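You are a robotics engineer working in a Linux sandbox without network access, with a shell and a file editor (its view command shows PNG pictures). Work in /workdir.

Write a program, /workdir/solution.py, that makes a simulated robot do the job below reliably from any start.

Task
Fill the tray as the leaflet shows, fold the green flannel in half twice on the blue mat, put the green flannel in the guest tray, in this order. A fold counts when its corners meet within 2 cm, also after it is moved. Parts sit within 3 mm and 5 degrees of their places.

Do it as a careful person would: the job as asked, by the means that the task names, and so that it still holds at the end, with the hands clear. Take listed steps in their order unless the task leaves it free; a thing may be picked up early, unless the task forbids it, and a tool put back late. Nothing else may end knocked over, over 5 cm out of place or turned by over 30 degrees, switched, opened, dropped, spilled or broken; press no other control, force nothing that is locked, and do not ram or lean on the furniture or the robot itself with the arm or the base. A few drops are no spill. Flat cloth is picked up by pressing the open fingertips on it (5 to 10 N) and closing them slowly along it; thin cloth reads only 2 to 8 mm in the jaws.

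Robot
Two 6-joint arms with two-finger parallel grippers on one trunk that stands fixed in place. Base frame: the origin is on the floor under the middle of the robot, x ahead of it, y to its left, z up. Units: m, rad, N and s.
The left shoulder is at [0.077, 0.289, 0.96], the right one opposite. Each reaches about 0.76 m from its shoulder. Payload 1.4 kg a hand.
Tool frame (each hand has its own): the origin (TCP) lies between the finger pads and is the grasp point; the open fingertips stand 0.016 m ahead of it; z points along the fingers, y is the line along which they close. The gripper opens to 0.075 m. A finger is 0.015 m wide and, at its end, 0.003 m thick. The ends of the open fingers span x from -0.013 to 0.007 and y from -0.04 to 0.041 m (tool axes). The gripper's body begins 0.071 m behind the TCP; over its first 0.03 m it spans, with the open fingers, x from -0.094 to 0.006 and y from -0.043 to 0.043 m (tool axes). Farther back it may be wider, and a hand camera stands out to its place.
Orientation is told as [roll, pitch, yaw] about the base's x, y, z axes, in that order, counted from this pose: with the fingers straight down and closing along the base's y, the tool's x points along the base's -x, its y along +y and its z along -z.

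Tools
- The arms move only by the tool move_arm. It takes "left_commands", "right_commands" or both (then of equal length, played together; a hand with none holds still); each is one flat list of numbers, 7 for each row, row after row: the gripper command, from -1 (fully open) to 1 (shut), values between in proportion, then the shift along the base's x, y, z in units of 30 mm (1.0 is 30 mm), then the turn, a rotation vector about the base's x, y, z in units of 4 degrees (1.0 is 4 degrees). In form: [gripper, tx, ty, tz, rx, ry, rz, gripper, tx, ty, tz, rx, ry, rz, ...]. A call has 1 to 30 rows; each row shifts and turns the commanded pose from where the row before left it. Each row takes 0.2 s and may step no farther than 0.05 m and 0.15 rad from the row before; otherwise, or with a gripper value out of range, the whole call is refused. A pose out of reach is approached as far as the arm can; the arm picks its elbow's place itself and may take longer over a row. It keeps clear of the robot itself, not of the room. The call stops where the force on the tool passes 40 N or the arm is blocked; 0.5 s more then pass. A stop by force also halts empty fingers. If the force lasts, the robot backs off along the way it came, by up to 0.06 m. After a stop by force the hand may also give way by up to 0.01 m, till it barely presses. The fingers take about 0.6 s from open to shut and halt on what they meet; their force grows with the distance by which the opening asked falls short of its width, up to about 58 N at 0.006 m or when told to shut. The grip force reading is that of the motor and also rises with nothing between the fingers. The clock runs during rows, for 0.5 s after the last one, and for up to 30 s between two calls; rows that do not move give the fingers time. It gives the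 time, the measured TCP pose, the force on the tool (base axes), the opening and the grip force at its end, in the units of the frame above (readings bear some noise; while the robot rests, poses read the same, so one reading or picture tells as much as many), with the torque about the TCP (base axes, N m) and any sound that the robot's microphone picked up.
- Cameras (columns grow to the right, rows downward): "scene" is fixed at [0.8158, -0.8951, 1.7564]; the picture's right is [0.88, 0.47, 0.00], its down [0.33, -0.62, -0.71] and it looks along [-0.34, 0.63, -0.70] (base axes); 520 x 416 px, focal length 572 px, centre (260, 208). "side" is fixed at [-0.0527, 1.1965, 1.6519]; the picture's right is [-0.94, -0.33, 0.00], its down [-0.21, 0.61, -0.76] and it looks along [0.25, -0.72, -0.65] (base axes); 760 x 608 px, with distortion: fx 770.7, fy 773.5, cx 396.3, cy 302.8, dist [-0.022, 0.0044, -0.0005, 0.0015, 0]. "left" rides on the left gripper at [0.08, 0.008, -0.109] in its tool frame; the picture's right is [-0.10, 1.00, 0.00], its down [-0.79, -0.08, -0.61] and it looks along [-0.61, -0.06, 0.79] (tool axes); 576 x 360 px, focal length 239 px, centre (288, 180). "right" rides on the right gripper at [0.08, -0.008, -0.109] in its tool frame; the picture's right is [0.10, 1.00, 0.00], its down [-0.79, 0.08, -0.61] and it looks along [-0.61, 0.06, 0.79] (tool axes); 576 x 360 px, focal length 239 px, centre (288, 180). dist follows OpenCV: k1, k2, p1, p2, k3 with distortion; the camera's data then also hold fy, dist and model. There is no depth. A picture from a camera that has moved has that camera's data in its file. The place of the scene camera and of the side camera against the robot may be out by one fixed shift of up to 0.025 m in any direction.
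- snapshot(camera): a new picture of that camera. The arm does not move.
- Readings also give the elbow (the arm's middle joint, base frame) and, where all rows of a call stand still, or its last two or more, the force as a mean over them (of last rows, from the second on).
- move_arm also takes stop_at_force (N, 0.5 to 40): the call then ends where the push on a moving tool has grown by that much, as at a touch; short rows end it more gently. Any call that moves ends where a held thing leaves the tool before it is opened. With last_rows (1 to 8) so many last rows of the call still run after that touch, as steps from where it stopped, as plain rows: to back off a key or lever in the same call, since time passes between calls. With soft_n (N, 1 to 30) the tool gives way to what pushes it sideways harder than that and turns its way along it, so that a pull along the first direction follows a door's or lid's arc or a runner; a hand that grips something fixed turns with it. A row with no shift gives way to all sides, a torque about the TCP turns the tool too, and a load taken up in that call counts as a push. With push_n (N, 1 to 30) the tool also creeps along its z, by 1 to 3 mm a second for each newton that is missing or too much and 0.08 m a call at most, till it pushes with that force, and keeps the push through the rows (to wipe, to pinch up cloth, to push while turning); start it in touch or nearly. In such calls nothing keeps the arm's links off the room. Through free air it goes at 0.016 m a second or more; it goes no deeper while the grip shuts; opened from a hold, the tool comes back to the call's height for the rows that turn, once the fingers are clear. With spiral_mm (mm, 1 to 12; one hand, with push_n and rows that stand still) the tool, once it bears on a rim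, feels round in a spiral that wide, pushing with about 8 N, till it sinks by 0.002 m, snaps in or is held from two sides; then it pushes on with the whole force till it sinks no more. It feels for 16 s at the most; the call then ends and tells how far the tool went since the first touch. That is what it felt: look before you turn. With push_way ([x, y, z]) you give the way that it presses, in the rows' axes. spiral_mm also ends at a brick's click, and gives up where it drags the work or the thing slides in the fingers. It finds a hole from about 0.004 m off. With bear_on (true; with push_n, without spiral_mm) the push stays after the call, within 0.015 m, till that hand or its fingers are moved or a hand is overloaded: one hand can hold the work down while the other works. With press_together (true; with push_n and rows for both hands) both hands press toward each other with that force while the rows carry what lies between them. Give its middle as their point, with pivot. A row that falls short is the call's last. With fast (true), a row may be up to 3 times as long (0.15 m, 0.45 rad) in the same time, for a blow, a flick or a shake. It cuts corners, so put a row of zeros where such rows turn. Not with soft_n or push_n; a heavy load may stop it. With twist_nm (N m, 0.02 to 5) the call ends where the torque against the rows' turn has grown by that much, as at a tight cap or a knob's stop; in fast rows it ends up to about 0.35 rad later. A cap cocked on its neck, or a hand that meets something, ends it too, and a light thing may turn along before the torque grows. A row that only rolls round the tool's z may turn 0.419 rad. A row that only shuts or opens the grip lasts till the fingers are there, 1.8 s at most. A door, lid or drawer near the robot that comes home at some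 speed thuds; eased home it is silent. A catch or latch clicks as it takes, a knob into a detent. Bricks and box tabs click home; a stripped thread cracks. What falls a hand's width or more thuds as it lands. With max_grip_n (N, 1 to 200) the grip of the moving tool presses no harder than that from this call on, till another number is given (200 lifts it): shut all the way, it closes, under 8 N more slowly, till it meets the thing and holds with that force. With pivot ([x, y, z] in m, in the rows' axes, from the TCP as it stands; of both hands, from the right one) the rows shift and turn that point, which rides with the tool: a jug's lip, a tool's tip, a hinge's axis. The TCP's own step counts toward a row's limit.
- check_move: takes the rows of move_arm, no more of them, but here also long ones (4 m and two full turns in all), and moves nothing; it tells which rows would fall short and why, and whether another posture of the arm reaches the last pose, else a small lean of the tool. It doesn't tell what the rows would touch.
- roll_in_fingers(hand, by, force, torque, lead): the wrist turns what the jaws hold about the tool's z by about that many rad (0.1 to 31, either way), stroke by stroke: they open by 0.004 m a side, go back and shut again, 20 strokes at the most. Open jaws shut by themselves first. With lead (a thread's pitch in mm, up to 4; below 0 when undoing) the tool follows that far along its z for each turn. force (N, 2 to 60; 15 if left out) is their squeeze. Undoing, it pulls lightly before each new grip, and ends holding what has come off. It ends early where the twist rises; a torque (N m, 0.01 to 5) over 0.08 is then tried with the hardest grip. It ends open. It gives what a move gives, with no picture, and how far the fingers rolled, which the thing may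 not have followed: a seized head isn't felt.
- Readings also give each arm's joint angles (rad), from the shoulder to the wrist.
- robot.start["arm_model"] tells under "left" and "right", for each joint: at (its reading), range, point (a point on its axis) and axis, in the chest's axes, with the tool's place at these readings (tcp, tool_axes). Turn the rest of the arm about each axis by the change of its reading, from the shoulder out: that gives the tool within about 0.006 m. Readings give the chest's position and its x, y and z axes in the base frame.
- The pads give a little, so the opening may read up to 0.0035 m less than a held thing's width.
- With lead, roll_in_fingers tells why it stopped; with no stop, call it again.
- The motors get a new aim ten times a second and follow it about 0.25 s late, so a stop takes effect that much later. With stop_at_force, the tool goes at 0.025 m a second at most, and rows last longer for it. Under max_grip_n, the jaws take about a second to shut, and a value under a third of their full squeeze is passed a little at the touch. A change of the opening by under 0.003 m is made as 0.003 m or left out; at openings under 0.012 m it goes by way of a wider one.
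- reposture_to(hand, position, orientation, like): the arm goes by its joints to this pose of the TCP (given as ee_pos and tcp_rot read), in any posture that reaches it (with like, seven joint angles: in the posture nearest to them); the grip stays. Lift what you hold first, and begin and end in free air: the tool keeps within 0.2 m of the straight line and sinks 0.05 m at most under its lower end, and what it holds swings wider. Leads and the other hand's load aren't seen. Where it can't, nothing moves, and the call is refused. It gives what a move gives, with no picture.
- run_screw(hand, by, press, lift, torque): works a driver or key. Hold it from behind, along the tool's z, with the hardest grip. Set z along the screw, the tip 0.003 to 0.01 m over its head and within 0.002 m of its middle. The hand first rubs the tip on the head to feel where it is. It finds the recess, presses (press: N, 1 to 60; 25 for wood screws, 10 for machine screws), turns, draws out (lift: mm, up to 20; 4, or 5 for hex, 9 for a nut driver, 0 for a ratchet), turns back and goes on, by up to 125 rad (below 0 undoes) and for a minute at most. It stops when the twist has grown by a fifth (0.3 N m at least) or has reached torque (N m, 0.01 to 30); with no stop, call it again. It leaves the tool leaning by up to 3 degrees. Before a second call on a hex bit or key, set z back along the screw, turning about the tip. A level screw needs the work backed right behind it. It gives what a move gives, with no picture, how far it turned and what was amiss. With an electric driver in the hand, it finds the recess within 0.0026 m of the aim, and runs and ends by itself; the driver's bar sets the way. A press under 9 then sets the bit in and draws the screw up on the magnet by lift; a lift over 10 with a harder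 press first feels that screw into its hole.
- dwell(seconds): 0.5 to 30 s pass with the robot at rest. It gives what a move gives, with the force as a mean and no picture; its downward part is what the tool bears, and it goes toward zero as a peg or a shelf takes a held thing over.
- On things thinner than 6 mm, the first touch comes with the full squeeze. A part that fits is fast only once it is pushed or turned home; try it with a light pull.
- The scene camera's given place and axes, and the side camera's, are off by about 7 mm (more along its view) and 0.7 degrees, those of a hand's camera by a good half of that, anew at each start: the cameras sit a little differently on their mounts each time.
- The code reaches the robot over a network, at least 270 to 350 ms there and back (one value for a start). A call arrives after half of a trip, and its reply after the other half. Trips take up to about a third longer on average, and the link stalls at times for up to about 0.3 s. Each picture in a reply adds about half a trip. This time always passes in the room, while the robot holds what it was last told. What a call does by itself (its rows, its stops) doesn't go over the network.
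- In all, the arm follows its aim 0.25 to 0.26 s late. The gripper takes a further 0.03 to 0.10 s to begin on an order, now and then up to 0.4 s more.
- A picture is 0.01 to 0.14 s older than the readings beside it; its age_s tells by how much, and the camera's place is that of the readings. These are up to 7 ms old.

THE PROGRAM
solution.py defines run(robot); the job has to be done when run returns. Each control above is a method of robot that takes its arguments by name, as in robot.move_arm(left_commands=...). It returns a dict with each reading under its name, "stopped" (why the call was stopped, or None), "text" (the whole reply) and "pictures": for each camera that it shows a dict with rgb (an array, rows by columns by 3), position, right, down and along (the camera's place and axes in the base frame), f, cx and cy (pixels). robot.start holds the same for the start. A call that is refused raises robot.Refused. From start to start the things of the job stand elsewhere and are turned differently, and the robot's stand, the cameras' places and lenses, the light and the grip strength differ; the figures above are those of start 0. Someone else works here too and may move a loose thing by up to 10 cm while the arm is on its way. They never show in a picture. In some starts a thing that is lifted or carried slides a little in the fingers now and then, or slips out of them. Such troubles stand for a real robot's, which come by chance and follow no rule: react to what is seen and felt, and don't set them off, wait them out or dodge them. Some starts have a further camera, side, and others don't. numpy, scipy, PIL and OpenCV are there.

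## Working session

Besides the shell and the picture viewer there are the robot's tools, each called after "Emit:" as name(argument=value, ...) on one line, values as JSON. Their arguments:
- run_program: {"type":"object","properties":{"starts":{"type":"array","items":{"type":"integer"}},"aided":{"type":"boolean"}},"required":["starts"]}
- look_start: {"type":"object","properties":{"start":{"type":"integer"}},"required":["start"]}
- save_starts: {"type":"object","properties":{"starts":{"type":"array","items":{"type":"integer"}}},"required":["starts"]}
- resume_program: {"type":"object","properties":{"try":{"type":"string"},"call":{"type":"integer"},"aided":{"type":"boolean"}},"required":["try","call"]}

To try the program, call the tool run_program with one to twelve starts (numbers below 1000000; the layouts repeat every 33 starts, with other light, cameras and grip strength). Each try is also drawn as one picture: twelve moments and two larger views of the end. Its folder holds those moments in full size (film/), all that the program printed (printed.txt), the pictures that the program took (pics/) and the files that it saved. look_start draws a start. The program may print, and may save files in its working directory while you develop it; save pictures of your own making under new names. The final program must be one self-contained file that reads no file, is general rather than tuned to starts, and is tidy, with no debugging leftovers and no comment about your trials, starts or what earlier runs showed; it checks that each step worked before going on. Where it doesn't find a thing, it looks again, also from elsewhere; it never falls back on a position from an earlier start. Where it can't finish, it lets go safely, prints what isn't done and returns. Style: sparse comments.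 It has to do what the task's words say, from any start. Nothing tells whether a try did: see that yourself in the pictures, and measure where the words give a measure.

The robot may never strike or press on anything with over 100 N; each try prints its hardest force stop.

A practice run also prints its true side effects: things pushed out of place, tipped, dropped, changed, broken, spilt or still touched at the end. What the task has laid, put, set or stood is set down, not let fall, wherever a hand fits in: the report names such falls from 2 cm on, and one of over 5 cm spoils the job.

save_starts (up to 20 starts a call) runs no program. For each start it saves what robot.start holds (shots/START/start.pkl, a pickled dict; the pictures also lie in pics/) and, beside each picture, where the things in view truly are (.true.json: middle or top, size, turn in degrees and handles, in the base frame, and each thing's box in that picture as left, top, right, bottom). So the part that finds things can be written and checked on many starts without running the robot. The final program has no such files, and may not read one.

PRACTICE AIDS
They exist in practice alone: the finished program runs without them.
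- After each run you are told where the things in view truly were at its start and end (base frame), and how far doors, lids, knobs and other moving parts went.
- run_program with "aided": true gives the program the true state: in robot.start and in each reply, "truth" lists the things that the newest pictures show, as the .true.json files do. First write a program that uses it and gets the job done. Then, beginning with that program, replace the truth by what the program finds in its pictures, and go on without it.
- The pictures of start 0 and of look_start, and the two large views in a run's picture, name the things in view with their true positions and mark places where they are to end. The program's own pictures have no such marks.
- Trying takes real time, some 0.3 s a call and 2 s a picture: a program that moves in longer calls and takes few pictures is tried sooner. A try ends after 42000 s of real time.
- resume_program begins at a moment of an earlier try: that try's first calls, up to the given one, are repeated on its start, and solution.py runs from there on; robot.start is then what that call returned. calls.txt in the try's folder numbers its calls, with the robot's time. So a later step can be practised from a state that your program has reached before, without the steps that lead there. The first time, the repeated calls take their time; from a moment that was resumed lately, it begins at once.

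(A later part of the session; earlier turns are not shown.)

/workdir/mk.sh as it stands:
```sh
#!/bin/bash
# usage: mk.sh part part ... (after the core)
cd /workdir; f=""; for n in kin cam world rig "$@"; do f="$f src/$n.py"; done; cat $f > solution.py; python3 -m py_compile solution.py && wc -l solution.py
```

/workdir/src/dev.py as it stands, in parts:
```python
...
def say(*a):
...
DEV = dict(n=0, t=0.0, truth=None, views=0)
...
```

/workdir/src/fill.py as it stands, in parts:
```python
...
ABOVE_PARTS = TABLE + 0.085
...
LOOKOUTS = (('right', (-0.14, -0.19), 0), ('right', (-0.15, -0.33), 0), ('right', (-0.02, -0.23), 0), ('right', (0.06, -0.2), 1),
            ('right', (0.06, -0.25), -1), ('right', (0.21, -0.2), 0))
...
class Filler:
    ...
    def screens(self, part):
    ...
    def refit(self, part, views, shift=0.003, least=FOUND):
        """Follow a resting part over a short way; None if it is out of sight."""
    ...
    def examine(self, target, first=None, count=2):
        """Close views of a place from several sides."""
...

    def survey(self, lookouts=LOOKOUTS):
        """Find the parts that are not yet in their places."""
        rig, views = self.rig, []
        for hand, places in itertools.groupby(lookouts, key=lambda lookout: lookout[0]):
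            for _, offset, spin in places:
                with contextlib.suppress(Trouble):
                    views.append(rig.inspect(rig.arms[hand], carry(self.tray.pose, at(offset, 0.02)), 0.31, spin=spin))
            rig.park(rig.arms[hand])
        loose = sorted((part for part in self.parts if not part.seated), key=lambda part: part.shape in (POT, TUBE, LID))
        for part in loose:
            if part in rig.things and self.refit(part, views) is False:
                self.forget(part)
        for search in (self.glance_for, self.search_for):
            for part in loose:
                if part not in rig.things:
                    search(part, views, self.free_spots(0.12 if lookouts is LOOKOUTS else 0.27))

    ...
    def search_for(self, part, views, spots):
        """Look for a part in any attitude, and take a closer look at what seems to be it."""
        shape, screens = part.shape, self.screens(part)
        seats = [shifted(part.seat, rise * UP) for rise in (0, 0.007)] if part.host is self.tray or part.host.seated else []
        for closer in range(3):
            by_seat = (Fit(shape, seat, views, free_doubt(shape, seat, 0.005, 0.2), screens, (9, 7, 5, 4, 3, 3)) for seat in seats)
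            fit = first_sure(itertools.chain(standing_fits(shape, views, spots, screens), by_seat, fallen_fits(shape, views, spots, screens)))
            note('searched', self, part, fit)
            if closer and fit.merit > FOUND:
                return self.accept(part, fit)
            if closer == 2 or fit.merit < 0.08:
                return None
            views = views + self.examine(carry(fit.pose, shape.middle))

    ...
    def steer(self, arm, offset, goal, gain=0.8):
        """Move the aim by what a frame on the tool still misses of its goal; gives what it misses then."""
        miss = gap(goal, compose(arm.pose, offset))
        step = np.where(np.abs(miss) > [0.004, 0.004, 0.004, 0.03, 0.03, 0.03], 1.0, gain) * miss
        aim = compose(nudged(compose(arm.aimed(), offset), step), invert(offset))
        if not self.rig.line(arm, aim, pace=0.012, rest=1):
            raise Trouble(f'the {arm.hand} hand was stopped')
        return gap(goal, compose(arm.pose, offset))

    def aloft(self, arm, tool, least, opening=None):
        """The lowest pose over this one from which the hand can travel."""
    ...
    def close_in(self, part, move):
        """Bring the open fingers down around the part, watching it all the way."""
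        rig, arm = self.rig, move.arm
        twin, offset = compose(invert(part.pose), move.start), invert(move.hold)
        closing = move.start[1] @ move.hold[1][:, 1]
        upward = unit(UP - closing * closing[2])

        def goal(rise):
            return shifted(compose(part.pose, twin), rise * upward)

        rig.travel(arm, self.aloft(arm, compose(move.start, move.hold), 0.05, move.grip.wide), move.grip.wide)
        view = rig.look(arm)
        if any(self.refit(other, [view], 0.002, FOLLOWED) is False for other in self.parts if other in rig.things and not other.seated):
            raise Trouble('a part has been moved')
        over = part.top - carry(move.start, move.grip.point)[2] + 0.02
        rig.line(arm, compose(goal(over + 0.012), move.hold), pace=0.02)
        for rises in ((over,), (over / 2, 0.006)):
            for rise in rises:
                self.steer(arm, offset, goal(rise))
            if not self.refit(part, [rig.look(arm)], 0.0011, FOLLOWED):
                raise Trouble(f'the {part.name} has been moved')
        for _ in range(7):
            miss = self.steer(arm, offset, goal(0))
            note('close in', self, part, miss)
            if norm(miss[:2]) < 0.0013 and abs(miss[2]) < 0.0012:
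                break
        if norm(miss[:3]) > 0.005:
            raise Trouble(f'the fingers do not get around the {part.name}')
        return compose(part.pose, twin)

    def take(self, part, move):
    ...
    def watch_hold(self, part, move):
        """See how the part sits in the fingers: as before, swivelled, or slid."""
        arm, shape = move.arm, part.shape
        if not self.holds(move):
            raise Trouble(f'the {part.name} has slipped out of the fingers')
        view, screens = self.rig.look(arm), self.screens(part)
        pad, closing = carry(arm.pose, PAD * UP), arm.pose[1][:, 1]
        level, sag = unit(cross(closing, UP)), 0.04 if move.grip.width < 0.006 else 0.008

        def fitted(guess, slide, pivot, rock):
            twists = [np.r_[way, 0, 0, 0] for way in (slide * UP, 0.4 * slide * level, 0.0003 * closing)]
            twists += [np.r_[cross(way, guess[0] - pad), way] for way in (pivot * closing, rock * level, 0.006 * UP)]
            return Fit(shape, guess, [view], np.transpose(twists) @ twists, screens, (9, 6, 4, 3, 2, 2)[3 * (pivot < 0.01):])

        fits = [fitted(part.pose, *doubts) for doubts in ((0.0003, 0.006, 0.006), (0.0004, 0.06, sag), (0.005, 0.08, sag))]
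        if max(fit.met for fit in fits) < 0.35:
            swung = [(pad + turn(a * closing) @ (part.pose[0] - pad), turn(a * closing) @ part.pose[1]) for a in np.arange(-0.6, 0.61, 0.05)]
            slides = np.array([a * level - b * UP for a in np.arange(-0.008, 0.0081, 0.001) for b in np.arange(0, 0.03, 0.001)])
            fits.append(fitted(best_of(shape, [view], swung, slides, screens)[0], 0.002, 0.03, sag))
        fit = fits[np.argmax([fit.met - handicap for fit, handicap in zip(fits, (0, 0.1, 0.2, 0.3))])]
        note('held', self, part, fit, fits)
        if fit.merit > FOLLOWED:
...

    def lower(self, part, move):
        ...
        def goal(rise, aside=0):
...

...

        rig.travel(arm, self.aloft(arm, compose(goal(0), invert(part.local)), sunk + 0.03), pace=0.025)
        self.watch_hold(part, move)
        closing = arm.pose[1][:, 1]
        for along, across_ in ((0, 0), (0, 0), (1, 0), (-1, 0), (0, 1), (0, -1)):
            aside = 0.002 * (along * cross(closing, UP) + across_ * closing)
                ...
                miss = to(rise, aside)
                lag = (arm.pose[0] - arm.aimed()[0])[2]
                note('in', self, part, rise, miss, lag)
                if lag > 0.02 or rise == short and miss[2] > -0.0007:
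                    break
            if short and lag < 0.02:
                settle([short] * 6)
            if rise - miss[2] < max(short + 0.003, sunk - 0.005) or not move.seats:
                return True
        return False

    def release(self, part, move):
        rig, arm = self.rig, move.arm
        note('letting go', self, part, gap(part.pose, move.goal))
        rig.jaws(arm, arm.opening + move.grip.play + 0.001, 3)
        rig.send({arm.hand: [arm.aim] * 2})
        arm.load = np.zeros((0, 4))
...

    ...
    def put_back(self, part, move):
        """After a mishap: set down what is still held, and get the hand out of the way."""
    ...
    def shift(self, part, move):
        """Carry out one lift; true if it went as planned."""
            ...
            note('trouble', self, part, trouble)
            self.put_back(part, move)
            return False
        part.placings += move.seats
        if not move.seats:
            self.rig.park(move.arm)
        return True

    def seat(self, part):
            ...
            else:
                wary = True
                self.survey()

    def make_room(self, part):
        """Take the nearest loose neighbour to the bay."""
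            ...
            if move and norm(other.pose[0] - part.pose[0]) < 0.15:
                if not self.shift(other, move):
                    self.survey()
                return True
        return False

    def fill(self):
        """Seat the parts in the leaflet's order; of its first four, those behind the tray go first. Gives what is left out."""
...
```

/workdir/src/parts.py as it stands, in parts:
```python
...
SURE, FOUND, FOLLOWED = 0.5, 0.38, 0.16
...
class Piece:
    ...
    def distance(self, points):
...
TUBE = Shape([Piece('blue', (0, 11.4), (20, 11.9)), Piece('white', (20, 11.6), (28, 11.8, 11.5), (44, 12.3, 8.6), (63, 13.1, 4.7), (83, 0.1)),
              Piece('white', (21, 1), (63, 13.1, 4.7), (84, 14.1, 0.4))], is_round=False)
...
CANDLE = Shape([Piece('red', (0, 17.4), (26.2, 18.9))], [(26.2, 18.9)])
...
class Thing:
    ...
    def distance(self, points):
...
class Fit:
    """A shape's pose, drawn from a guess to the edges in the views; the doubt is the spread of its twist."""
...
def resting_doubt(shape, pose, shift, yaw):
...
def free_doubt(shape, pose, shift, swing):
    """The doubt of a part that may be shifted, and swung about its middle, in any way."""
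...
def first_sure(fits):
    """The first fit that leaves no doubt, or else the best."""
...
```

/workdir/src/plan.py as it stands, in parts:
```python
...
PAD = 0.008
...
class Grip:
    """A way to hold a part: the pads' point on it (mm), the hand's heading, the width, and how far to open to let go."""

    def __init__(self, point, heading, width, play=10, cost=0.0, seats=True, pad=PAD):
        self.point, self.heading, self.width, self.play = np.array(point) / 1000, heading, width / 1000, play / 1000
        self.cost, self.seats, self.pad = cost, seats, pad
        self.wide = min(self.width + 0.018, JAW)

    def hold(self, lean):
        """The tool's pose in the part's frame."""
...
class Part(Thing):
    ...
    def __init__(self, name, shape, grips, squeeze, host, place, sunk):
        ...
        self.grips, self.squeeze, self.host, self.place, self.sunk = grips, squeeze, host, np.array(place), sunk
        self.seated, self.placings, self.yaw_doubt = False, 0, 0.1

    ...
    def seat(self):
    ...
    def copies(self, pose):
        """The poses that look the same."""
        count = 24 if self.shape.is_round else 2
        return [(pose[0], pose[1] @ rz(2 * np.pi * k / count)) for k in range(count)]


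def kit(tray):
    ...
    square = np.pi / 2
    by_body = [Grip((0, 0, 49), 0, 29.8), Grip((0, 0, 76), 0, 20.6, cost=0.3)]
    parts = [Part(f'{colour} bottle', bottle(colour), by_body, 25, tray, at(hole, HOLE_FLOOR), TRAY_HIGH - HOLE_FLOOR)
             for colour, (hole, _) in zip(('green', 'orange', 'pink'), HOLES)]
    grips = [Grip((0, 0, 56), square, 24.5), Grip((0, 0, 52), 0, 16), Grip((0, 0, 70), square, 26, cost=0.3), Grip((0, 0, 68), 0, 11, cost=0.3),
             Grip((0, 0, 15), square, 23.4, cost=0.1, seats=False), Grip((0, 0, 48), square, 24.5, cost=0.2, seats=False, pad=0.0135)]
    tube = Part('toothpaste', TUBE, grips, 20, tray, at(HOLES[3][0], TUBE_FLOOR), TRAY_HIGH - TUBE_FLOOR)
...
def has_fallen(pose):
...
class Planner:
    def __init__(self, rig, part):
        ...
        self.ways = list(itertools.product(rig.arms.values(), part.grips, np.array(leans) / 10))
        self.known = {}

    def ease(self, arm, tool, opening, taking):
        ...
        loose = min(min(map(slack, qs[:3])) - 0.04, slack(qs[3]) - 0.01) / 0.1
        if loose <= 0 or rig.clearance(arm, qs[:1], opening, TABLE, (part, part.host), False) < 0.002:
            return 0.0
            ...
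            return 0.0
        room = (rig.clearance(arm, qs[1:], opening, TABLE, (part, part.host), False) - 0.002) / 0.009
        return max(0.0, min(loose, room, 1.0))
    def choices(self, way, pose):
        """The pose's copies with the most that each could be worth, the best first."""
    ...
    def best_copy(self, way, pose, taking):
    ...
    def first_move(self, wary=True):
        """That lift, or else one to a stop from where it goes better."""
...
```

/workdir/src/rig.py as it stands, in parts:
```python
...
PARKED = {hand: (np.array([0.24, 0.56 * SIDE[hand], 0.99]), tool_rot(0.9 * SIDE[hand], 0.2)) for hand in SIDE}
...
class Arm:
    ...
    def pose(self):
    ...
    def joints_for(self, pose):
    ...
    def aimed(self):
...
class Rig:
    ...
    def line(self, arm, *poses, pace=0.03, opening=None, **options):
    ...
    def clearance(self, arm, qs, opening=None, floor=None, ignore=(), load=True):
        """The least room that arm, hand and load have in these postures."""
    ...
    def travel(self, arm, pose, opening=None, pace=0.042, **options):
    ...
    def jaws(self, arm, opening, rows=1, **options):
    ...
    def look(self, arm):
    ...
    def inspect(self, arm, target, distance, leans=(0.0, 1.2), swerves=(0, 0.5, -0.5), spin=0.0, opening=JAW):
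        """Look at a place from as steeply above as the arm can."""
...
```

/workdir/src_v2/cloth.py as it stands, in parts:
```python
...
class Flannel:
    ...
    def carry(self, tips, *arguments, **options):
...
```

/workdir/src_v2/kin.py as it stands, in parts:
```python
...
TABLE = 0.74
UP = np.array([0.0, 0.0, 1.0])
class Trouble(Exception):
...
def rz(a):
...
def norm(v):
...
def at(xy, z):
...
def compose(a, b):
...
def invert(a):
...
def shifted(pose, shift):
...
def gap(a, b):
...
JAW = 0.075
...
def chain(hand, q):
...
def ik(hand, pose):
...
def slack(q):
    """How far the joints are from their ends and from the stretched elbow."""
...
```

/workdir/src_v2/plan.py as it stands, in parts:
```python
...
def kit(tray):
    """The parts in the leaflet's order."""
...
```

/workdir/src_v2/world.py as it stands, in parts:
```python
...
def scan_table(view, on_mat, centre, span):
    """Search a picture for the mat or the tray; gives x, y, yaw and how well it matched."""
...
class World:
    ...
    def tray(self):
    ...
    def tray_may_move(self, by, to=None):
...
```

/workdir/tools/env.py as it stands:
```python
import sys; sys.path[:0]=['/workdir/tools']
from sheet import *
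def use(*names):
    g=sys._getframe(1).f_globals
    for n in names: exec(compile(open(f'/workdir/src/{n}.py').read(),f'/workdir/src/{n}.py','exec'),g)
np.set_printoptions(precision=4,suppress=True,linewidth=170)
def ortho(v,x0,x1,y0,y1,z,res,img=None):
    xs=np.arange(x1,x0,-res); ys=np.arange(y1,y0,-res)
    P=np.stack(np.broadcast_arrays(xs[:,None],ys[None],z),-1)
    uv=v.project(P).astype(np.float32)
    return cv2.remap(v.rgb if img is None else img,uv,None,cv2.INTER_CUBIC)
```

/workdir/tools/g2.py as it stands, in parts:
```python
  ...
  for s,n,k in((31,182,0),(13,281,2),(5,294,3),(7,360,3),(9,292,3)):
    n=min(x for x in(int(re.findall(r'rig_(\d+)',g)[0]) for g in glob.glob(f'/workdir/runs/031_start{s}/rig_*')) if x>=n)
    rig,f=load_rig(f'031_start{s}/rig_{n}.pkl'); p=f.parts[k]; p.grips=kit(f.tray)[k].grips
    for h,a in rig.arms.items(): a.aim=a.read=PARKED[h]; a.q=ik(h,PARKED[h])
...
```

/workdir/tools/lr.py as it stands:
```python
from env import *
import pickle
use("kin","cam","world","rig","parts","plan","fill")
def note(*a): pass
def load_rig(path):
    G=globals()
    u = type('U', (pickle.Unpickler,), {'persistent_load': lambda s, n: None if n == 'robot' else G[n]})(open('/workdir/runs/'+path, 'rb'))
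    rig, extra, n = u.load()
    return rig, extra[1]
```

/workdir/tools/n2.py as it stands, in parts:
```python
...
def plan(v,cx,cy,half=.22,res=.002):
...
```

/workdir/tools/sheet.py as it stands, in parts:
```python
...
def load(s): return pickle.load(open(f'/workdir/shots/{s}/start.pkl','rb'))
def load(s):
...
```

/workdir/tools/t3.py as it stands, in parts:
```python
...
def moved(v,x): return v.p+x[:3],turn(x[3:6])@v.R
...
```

```bash
cd /workdir/tools && cat > g3.py <<'E'
from g2 import *
for s,n,k in((31,182,0),(13,281,2),(5,294,3),(7,360,3),(9,292,3)):
    n=min(x for x in(int(re.findall(r'rig_(\d+)',g)[0]) for g in glob.glob(f'/workdir/runs/031_start{s}/rig_*')) if x>=n)
    rig,f=load_rig(f'031_start{s}/rig_{n}.pkl'); p=f.parts[k]; p.grips=kit(f.tray)[k].grips
    for h,a in rig.arms.items(): a.aim=a.read=PARKED[h]; a.q=ik(h,PARKED[h])
    pl=Planner(rig,p); picks={}; ups={}
    stops=list(pl.stops(np.eye(3)))
    for w in pl.ways:
        e,c=pl.best_copy(w,p.pose,True)
        if e>0: picks.setdefault((w[0].hand[0],p.grips.index(w[1])),[]).append(float(w[2]))
        if s in(31,7) and any(pl.best_copy(w,st,False)[0]>0 for st in stops): ups.setdefault((w[0].hand[0],p.grips.index(w[1])),[]).append(float(w[2]))
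    print(s,len(stops),'pick',picks,'\n   up',{k:(min(v),max(v)) for k,v in ups.items()},[(t.name,round(t.distance(carry(p.pose,p.shape.points)).min(),3)) for t in rig.things if t is not p and t.distance(carry(p.pose,p.shape.points)).min()<.05])
E
python3 g3.py
```

```text
31 5 pick {} 
   up {('l', 0): (-0.9, 1.1), ('l', 1): (-1.1, 1.3), ('r', 0): (-0.9, 1.1), ('r', 1): (-1.1, 1.3)} []
13 3 pick {} 
   up {} [('soap', np.float64(0.017))]
5 24 pick {} 
   up {} []
7 24 pick {} 
   up {('l', 0): (0.7, 1.1), ('l', 1): (0.7, 1.0), ('l', 2): (0.7, 1.2), ('l', 3): (0.7, 1.2), ('l', 4): (0.7, 0.8), ('l', 5): (0.7, 1.0), ('r', 0): (-1.0, 1.1), ('r', 1): (-1.0, 1.1), ('r', 2): (-1.1, 1.2), ('r', 3): (-1.1, 1.2), ('r', 4): (-0.6, 0.9), ('r', 5): (-0.9, 1.1)} []
9 8 pick {} 
   up {} []
```

```bash
cd /workdir/tools && cat > g4.py <<'E'
from g2 import *
for s,n,k,gi in((5,294,3,5),(31,182,0,0),(7,360,3,5)):
    n=min(x for x in(int(re.findall(r'rig_(\d+)',g)[0]) for g in glob.glob(f'/workdir/runs/031_start{s}/rig_*')) if x>=n)
    rig,f=load_rig(f'031_start{s}/rig_{n}.pkl'); p=f.parts[k]; p.grips=kit(f.tray)[k].grips
    for h,a in rig.arms.items(): a.aim=a.read=PARKED[h]; a.q=ik(h,PARKED[h])
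    pl=Planner(rig,p); print(s,p.pose[1][2].round(2),carry(p.pose,p.grips[gi].point))
    for w in pl.ways[::3]:
        if w[1] is not p.grips[gi] or w[0].hand!=('left' if s==31 else 'right'): continue
        most,c=pl.choices(w,p.pose)[0]
        if c is None: continue
        arm=w[0]; tool=compose(c,w[1].hold(w[2])); qs=[arm.joints_for(shifted(tool,z*UP)) for z in (0,.007,.03,.06)]
        if min(map(slack,qs))>-.3: print(' ',w[2],'slant %.1f'%np.arctan2(-tool[1][2,0],-tool[1][2,2]),np.round([slack(q) for q in qs],2),qs[0].round(1),'%.3f %.3f'%(rig.clearance(arm,qs[:1],w[1].wide,TABLE,(p,p.host),False),rig.clearance(arm,qs[1:],w[1].wide,TABLE,(p,p.host),False)))
E
python3 g4.py
```

```text
5 [-0.18  0.98 -0.12] [ 0.567  -0.1263  0.7483]
  -1.5 slant 0.2 [0.2  0.19 0.17 0.14] [0.3 1.2 0.8 0.9 1.5 0.5] 0.001 0.008
  -1.2 slant 0.5 [0.51 0.51 0.5  0.48] [0.3 0.9 1.5 0.3 1.6 0.5] -0.001 0.006
  -0.9 slant 0.8 [0.69 0.69 0.69 0.68] [ 0.4  0.8  1.8 -0.2  1.8  0.5] -0.005 0.002
  -0.6 slant 1.1 [0.75 0.77 0.81 0.81] [ 0.4  0.9  2.  -0.8  2.   0.5] -0.033 -0.026
  -0.3 slant 1.4 [0.2  0.21 0.26 0.34] [ 0.5  1.1  2.1 -1.3  2.1  0.4] -0.077 -0.070
31 [-1.    0.    0.01] [0.4084 0.173  0.7632]
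  -2.2 slant -0.6 [0.14 0.14 0.14 0.13] [ 0.8  0.6  2.3  0.1  2.2 -1.9] -0.005 -0.001
  -1.9 slant -0.3 [0.09 0.09 0.09 0.08] [ 0.7  0.7  1.9  0.7  2.  -2. ] -0.002 0.003
  0.8 slant -0.8 [-0.09 -0.1  -0.14 -0.2 ] [0.1 1.4 0.7 1.6 1.2 0.5] -0.019 -0.019
  1.1 slant -0.5 [0.35 0.33 0.27 0.19] [0.2 1.1 1.2 1.2 1.3 0.6] -0.009 -0.009
  1.4 slant -0.2 [0.56 0.56 0.55 0.5 ] [0.2 0.8 1.6 0.9 1.5 0.7] -0.003 -0.003
  1.7 slant 0.1 [0.7  0.7  0.68 0.66] [0.3 0.6 1.8 0.6 1.7 0.8] -0.004 -0.002
  2.0 slant 0.4 [0.81 0.8  0.79 0.77] [0.5 0.5 2.1 0.3 2.  0.9] -0.004 -0.002
  2.3 slant 0.7 [0.84 0.84 0.84 0.84] [0.6 0.5 2.2 0.1 2.3 1. ] -0.003 0.001
7 [ 0.15  0.97 -0.18] [ 0.6001 -0.1302  0.7502]
  2.1 slant 0.3 [0.13 0.12 0.1  0.07] [0.3 1.3 0.7 0.9 1.6 0.5] -0.009 -0.008
```

```bash
cd /workdir && python3 - <<'E'
def sub(f,a,b):
    s=open(f).read(); assert s.count(a)==1,(f,a,s.count(a)); open(f,'w').write(s.replace(a,b))
P,L,F,R='src/parts.py','src/plan.py','src/fill.py','src/rig.py'
sub(L,'''        """The poses that look the same."""
        count = 24 if self.shape.is_round else 2
        return [(pose[0], pose[1] @ rz(2 * np.pi * k / count)) for k in range(count)]
''','''        """The poses that look the same; a lying tube may also roll a little in the grip."""
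        count = 24 if self.shape.is_round else 2
        rolls = (0.0, -0.15, 0.15) if self.shape is TUBE and has_fallen(pose) else (0.0,)
        return [(pose[0], pose[1] @ rz(2 * np.pi * k / count + roll)) for k in range(count) for roll in rolls]
''')
sub(L,"self.wide = min(self.width + 0.018, JAW)","self.wide = min(self.width + spare / 1000, JAW)")
sub(L,"seats=True, pad=PAD):","seats=True, pad=PAD, spare=18):")
sub(L,"by_body = [Grip((0, 0, 49), 0, 29.8), Grip((0, 0, 76), 0, 20.6, cost=0.3)]","by_body = [Grip((0, 0, 49), 0, 29.8), Grip((0, 0, 76), 0, 20.6, cost=0.3), Grip((0, 0, 45), 0, 29.8, cost=0.4, seats=False, pad=0.011, spare=9)]")
sub(L,"seats=False, pad=0.0135)]","seats=False, pad=0.0135, spare=10)]")
sub(L,"Grip((0, 0, 68), 0, 11, cost=0.3)","Grip((0, 0, 61), 0, 13, cost=0.3)")
sub(L,"(part, part.host), False) < 0.002:","(part, part.host), False) < self.margin:")
sub(L,"(part, part.host), False) - 0.002) / 0.009","(part, part.host), False) - self.margin) / 0.009")
sub(L,"        self.known = {}\n","        self.margin = -0.001 if has_fallen(part.pose) else 0.002\n        self.known = {}\n")
E
cd tools; python3 g2.py; python3 - <<'E'
from lr import *
rig,f=load_rig('030_start31/rig_41.pkl'); p=f.parts[3]; p.grips=kit(f.tray)[3].grips
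m=Planner(rig,p).first_move(); print(m and (m.arm.hand,p.grips.index(m.grip),m.lean,m.merit))
E
```

```text
31 green bottle [0.37 0.15 0.76] [0.8 0.6 0. ]  r2 0.5>0.5=34[-0.07 -0.02] l0 -0.5>1.1=63[-0.04 -0.  ] l0 0.4>0.4=96[0.14 0.08] 3s
13 pink bottle [ 0.66 -0.31  0.76] [ 0.2  1.  -0. ]  NONE 1s
5 toothpaste [ 0.61 -0.13  0.75] [-1.   0.1 -0.1]  r4 0.7>0.7=66[ 0.1  -0.32] r5 -0.6>1.1=42[ 0.   -0.19] r0 0.9>0.9=71[ 0.14 -0.08] 13s
7 toothpaste [ 0.55 -0.12  0.76] [ 1.  -0.1 -0.2]  NONE 1s
9 toothpaste [ 0.58 -0.18  0.76] [ 0.8  0.6 -0.1]  r4 0.3>0.3=71[ 0.07 -0.15] r5 0.9>-0.8=38[ 0.08 -0.19] r0 0.3>0.3=86[ 0.14 -0.08] 3s
('left', 3, np.float64(1.0), np.float64(0.11244630553264104))
```

```bash
cd /workdir/tools && python3 vw.py 031_start13 138,140,141,145,157,213,217,231
```

```text
[141, 145, 157, 213, 217, 231]
```

View /workdir/v/a.png

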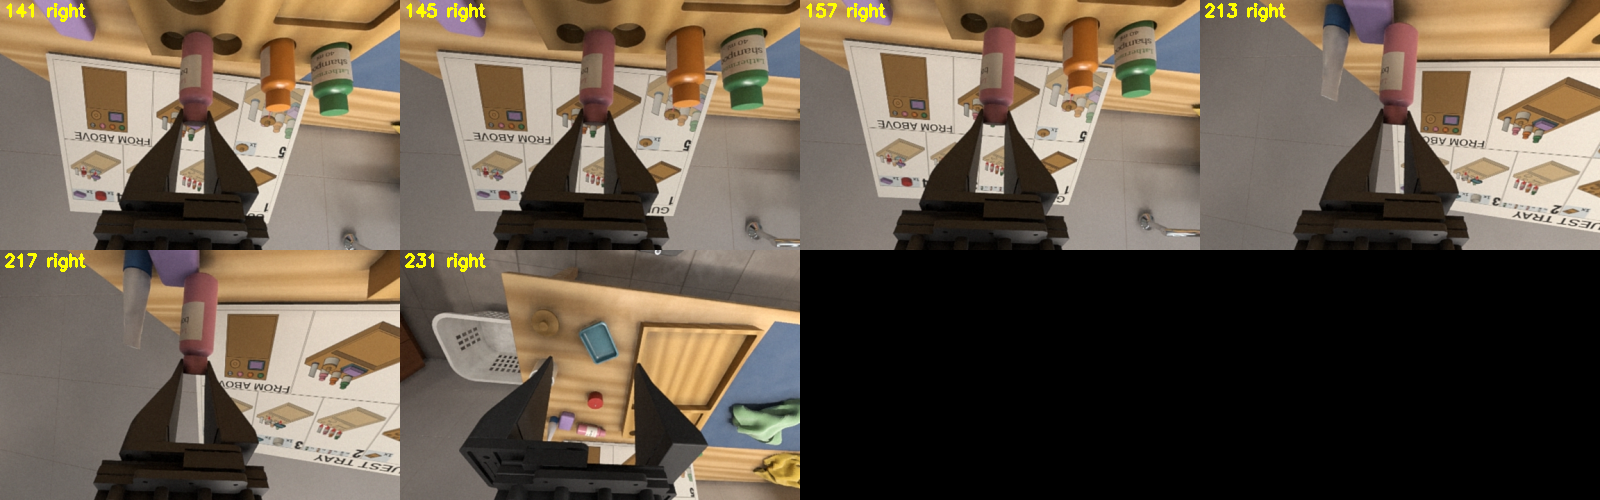

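```bash
cd /workdir && python3 - <<'E'
def sub(f,a,b):
    s=open(f).read(); assert s.count(a)==1,(f,a,s.count(a)); open(f,'w').write(s.replace(a,b))
P,L,F,R='src/parts.py','src/plan.py','src/fill.py','src/rig.py'
sub(F,'''        """Move the aim by what a frame on the tool still misses of its goal; gives what it misses then."""''',
'''        """Move the aim by what a frame on the tool misses of its goal, never far from the hand; gives what it misses then."""''')
sub(F,'''        if not self.rig.line(arm, aim, pace=0.012, rest=1):''','''        lead = aim[0] - arm.pose[0]
        aim = shifted(aim, np.clip(lead, [-0.014, -0.014, -0.022], [0.014, 0.014, 0.03]) - lead)
        if not self.rig.line(arm, aim, pace=0.012, rest=1):''')
sub(F,'''        rig.travel(arm, self.aloft(arm, compose(goal(0), invert(part.local)), sunk + 0.03), pace=0.025)
''','''        rig.travel(arm, self.aloft(arm, compose(goal(0), invert(part.local)), sunk + 0.035), pace=0.025)
''')
sub(F,"for along, across_ in ((0, 0), (0, 0), (1, 0), (-1, 0), (0, 1), (0, -1)):","for along, across_ in ((0, 0), (1, 0), (-1, 0), (0, 1), (0, -1)):")
sub(F,"if lag > 0.02 or rise == short","if lag > 0.017 or rise == short")
sub(F,"if short and lag < 0.02:","if short and lag < 0.017:")
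sub(F,'''                return True
        return False

    def release''','''                return True
            rig.line(arm, shifted(arm.pose, (sunk + 0.015) * UP), pace=0.018)
        return False

    def release''')
sub(F,'''        rig.jaws(arm, arm.opening + move.grip.play + 0.001, 3)
''','''        lag = (arm.pose[0] - arm.aimed()[0])[2]
        if lag > 0.01:
            rig.line(arm, shifted(arm.aimed(), (lag - 0.007) * UP))
        rig.jaws(arm, arm.opening + move.grip.play + 0.001, 3)
''')
sub(F,'''        if any(self.refit(other, [view], 0.002, FOLLOWED) is False for other in self.parts if other in rig.things and not other.seated):
            raise Trouble('a part has been moved')
''','''        moved = [other for other in self.parts if other in rig.things and not other.seated and self.refit(other, [view], 0.002, FOLLOWED) is False]
        if moved and part.alarms < 2:
            part.alarms += 1
            raise Trouble(f'the {moved[0].name} has been moved')
''')
sub(L,"self.seated, self.placings, self.yaw_doubt = False, 0, 0.1","self.seated, self.placings, self.alarms, self.yaw_doubt = False, 0, 0, 0.1")
sub(F,'''    def survey(self, lookouts=LOOKOUTS):''','''    def find_tray(self):
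        """Look anew where the tray stands, in case it has been pushed."""
        rig, world = self.rig, self.rig.world
        arm, before = rig.arms['right'], world.tray.copy()
        world.tray_may_move(0.005)
        view = rig.inspect(arm, carry(self.tray.pose, at((0.02, 0), 0.02)), 0.34)
        note('tray', self, self.parts[0], str(view.tray_met), world.tray - before)
        if (view.tray_met or 0) < 0.3:
            world.tray_may_move(0.004, scan_table(view, False, before[:2], (0.12, 0.12))[0])
            if (rig.look(arm).tray_met or 0) < 0.3:
                world.tray_may_move(0.004, before)

    def survey(self, lookouts=LOOKOUTS):''')
sub(F,'''            note('searched', self, part, fit)
''','''            if fit.merit < SURE:
                others = (shifted(fit.pose, rise * UP) for rise in (0, -0.012, 0.012))
                fit = first_sure(itertools.chain([fit], (Fit(shape, p, views, free_doubt(shape, p, 0.008, 0.2), screens, (9, 7, 5, 4, 3, 3)) for p in others)))
            note('searched', self, part, fit)
''')
sub(F,'''            self.put_back(part, move)
            return False
''','''            self.put_back(part, move)
            self.find_tray()
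            self.survey()
            return False
''')
sub(F,'''            else:
                wary = True
                self.survey()
''','''            else:
                wary = True
''')
sub(F,'''                if not self.shift(other, move):
                    self.survey()
''','''                self.shift(other, move)
''')
s=open(F).read(); a=s.index("    def fill(self)")
s=s[:a]+'''    def review(self):
        """Look once more at all that has been seated and is not covered."""
        views = [view for y in (0.04, -0.04) for view in self.examine(carry(self.tray.pose, at((0.11, y), 0.05)))]
        for part in self.parts:
            if part.shape is not CANDLE and part.seated:
                fit = Fit(part.shape, part.pose, views, resting_doubt(part.shape, part.pose, 0.002, 0.05), self.screens(part))
                note('review', self, part, fit, gap(fit.pose, part.seat))
                if fit.seen > 0.4 and (fit.merit < FOLLOWED or norm(gap(fit.pose, part.pose)[:2]) > 0.003):
                    part.seated = False

    def fill(self):
        """Seat the parts in the leaflet's order; of its first four, those behind the tray go first."""
        self.rig.lowest, self.rig.heap = ABOVE_PARTS, 0.05
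        self.survey()
        behind = [part for part in self.parts[:4] if part in self.rig.things and carry(invert(self.tray.pose), part.pose[0])[1] > -0.14]
        for round_ in range(2):
            if round_:
                self.review()
            for part in behind + [part for part in self.parts if part not in behind]:
                if not part.seated:
                    note('next', self, part)
                    self.seat(part)
                if not part.seated and (part not in self.rig.things or norm(part.pose[0] - part.seat[0]) > 0.012):
                    raise Trouble(f'the {part.name} could not be put in its place')
'''
open(F,'w').write(s)
E
cat > src/q3.py <<'E'

def run(robot):
    rig, (DEV['tray'], f) = load_rig(robot, '/workdir/runs/031_start31/rig_46.pkl')
    p = f.parts[3]; p.grips = kit(f.tray)[3].grips; p.grips[3] = Grip((0, 0, 68), 0, 11, cost=0.3); p.alarms = 0
    c = Rig.call
    def call(self, control, **kw):
        r = c(self, control, **kw)
        if self.arms['left'].grip > .5: say('w %.4f F %.1f' % (r['left_opening'], r['left_grasp_force']), [l for l in r['text'].split('\n') if 'sound' in l or 'heard' in l])
        return r
    Rig.call = call
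    move = Planner(rig, p).first_move(); note('plan', f, p, move)
    p.squeeze = 10
    f.take(p, move)
E
ls runs/031_start31/rig_* | head -20 | tr '\n' ' '; grep -n "next toothpaste" runs/031_start31/say.txt; cd tools; python3 - <<'E'
import pickle,numpy as np
for s in (3,13):
    o=[]
    with open(f'/workdir/runs/031_start{s}/views.pkl','rb') as f:
        while True:
            try: d=pickle.load(f)
            except EOFError: break
            if d.get('tray_met') is not None: o.append((d['n'],d['tray_met']))
    o=np.array(o); print(s,np.percentile(o[:,1],[2,10,50,90]).round(2), o[(o[:,0]>135)&(o[:,0]<260)].round(2).tolist() if s==13 else '')
E
```

```text
runs/031_start31/rig_139.pkl runs/031_start31/rig_160.pkl runs/031_start31/rig_182.pkl runs/031_start31/rig_223.pkl runs/031_start31/rig_268.pkl runs/031_start31/rig_305.pkl runs/031_start31/rig_329.pkl runs/031_start31/rig_356.pkl runs/031_start31/rig_398.pkl runs/031_start31/rig_41.pkl runs/031_start31/rig_422.pkl runs/031_start31/rig_489.pkl 11:[41 77s] next toothpaste
3 [0.49 0.68 0.91 0.98] 
13 [0.48 0.71 0.9  0.98] [[141.0, 0.01], [145.0, 0.0], [231.0, 0.89], [233.0, 0.92], [235.0, 0.97], [237.0, 0.98], [241.0, 0.98], [244.0, 0.81], [246.0, 0.89]]
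```

```bash
cd /workdir && python3 - <<'E'
def sub(f,a,b):
    s=open(f).read(); assert s.count(a)==1,(f,a,s.count(a)); open(f,'w').write(s.replace(a,b))
F='src/fill.py'
sub(F,'''        view, screens = self.rig.look(arm), self.screens(part)
''','''        view, screens = self.rig.look(arm), self.screens(part)
        if view.tray_met is not None and view.tray_met < 0.15:
            self.rig.world.tray_may_move(0.012)
            view = self.rig.look(arm)
''')
E
sed -i 's/rig_46.pkl/rig_41.pkl/; s/p.squeeze = 10/p.squeeze = 20/' src/q3.py; sed -n 39,43p runs/031_start31/calls.txt | cut -c1-100; ./mk.sh setup parts plan fill z0 q0 q3 dev
```

```text
39 72.6 s move_arm
40 72.9 s snapshot
41 77.2 s move_arm
42 89.6 s move_arm
43 89.9 s snapshot
2137 solution.py
```

Emit:
resume_program(try="031_start31", call=41, aided=true)

```text
start 31: the program ran to its end; ended at 102 s after 16 calls; force stops 0; side effects: guest paste is still touched; picture: runs/032_start31/film.png
truly, at the start (base frame, m): green mini bottle middle [0.588, -0.173, 0.781], turned -10.0 degrees; orange mini bottle middle [0.545, -0.077, 0.781], turned 97.0 degrees; pink mini bottle middle [0.664, -0.101, 0.781], turned 84.0 degrees; mini toothpaste middle [0.676, 0.07, 0.782], turned 18.0 degrees; teal dish middle [0.339, -0.072, 0.749], turned -15.0 degrees; lilac soap middle [0.489, -0.175, 0.751], turned 145.0 degrees; china pot middle [0.479, -0.091, 0.762], turned -15.0 degrees; red votive candle middle [0.599, -0.119, 0.754], turned -83.0 degrees; bamboo lid middle [0.319, -0.154, 0.753], turned -102.0 degrees; green flannel middle [0.427, 0.426, 0.763], its own corners [[0.511, 0.504, 0.744], [0.443, 0.394, 0.743], [0.493, 0.394, 0.751], [0.313, 0.527, 0.743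]], 24% lying open; blue mat top [0.48, 0.525, 0.74], turned 90.0 degrees; guest tray top [0.398, 0.1, 0.748], turned -90.0 degrees; guest tray middle [0.455, 0.1, 0.754], turned -90.0 degrees
truly, at the end (base frame, m): green mini bottle middle [0.588, -0.173, 0.781], turned -10.0 degrees; orange mini bottle middle [0.545, -0.077, 0.781], turned 97.0 degrees; pink mini bottle middle [0.664, -0.101, 0.781], turned 84.0 degrees; mini toothpaste middle [0.675, 0.07, 0.802], turned 18.0 degrees; teal dish middle [0.339, -0.072, 0.749], turned -15.0 degrees; lilac soap middle [0.489, -0.175, 0.751], turned 145.0 degrees; china pot middle [0.479, -0.091, 0.762], turned -15.0 degrees; red votive candle middle [0.599, -0.119, 0.754], turned -83.0 degrees; bamboo lid middle [0.319, -0.154, 0.753], turned -102.0 degrees; green flannel middle [0.427, 0.426, 0.763], its own corners [[0.511, 0.504, 0.744], [0.443, 0.394, 0.743], [0.493, 0.394, 0.751], [0.313, 0.527, 0.743]], 24% lying open; blue mat top [0.48, 0.525, 0.74], turned 90.0 degrees; guest tray top [0.398, 0.1, 0.748], turned -90.0 degrees; leaflet middle [0.808, 0.032, 0.873], turned -90.0 degrees; guest tray middle [0.455, 0.1, 0.754], turned -90.0 degrees
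```

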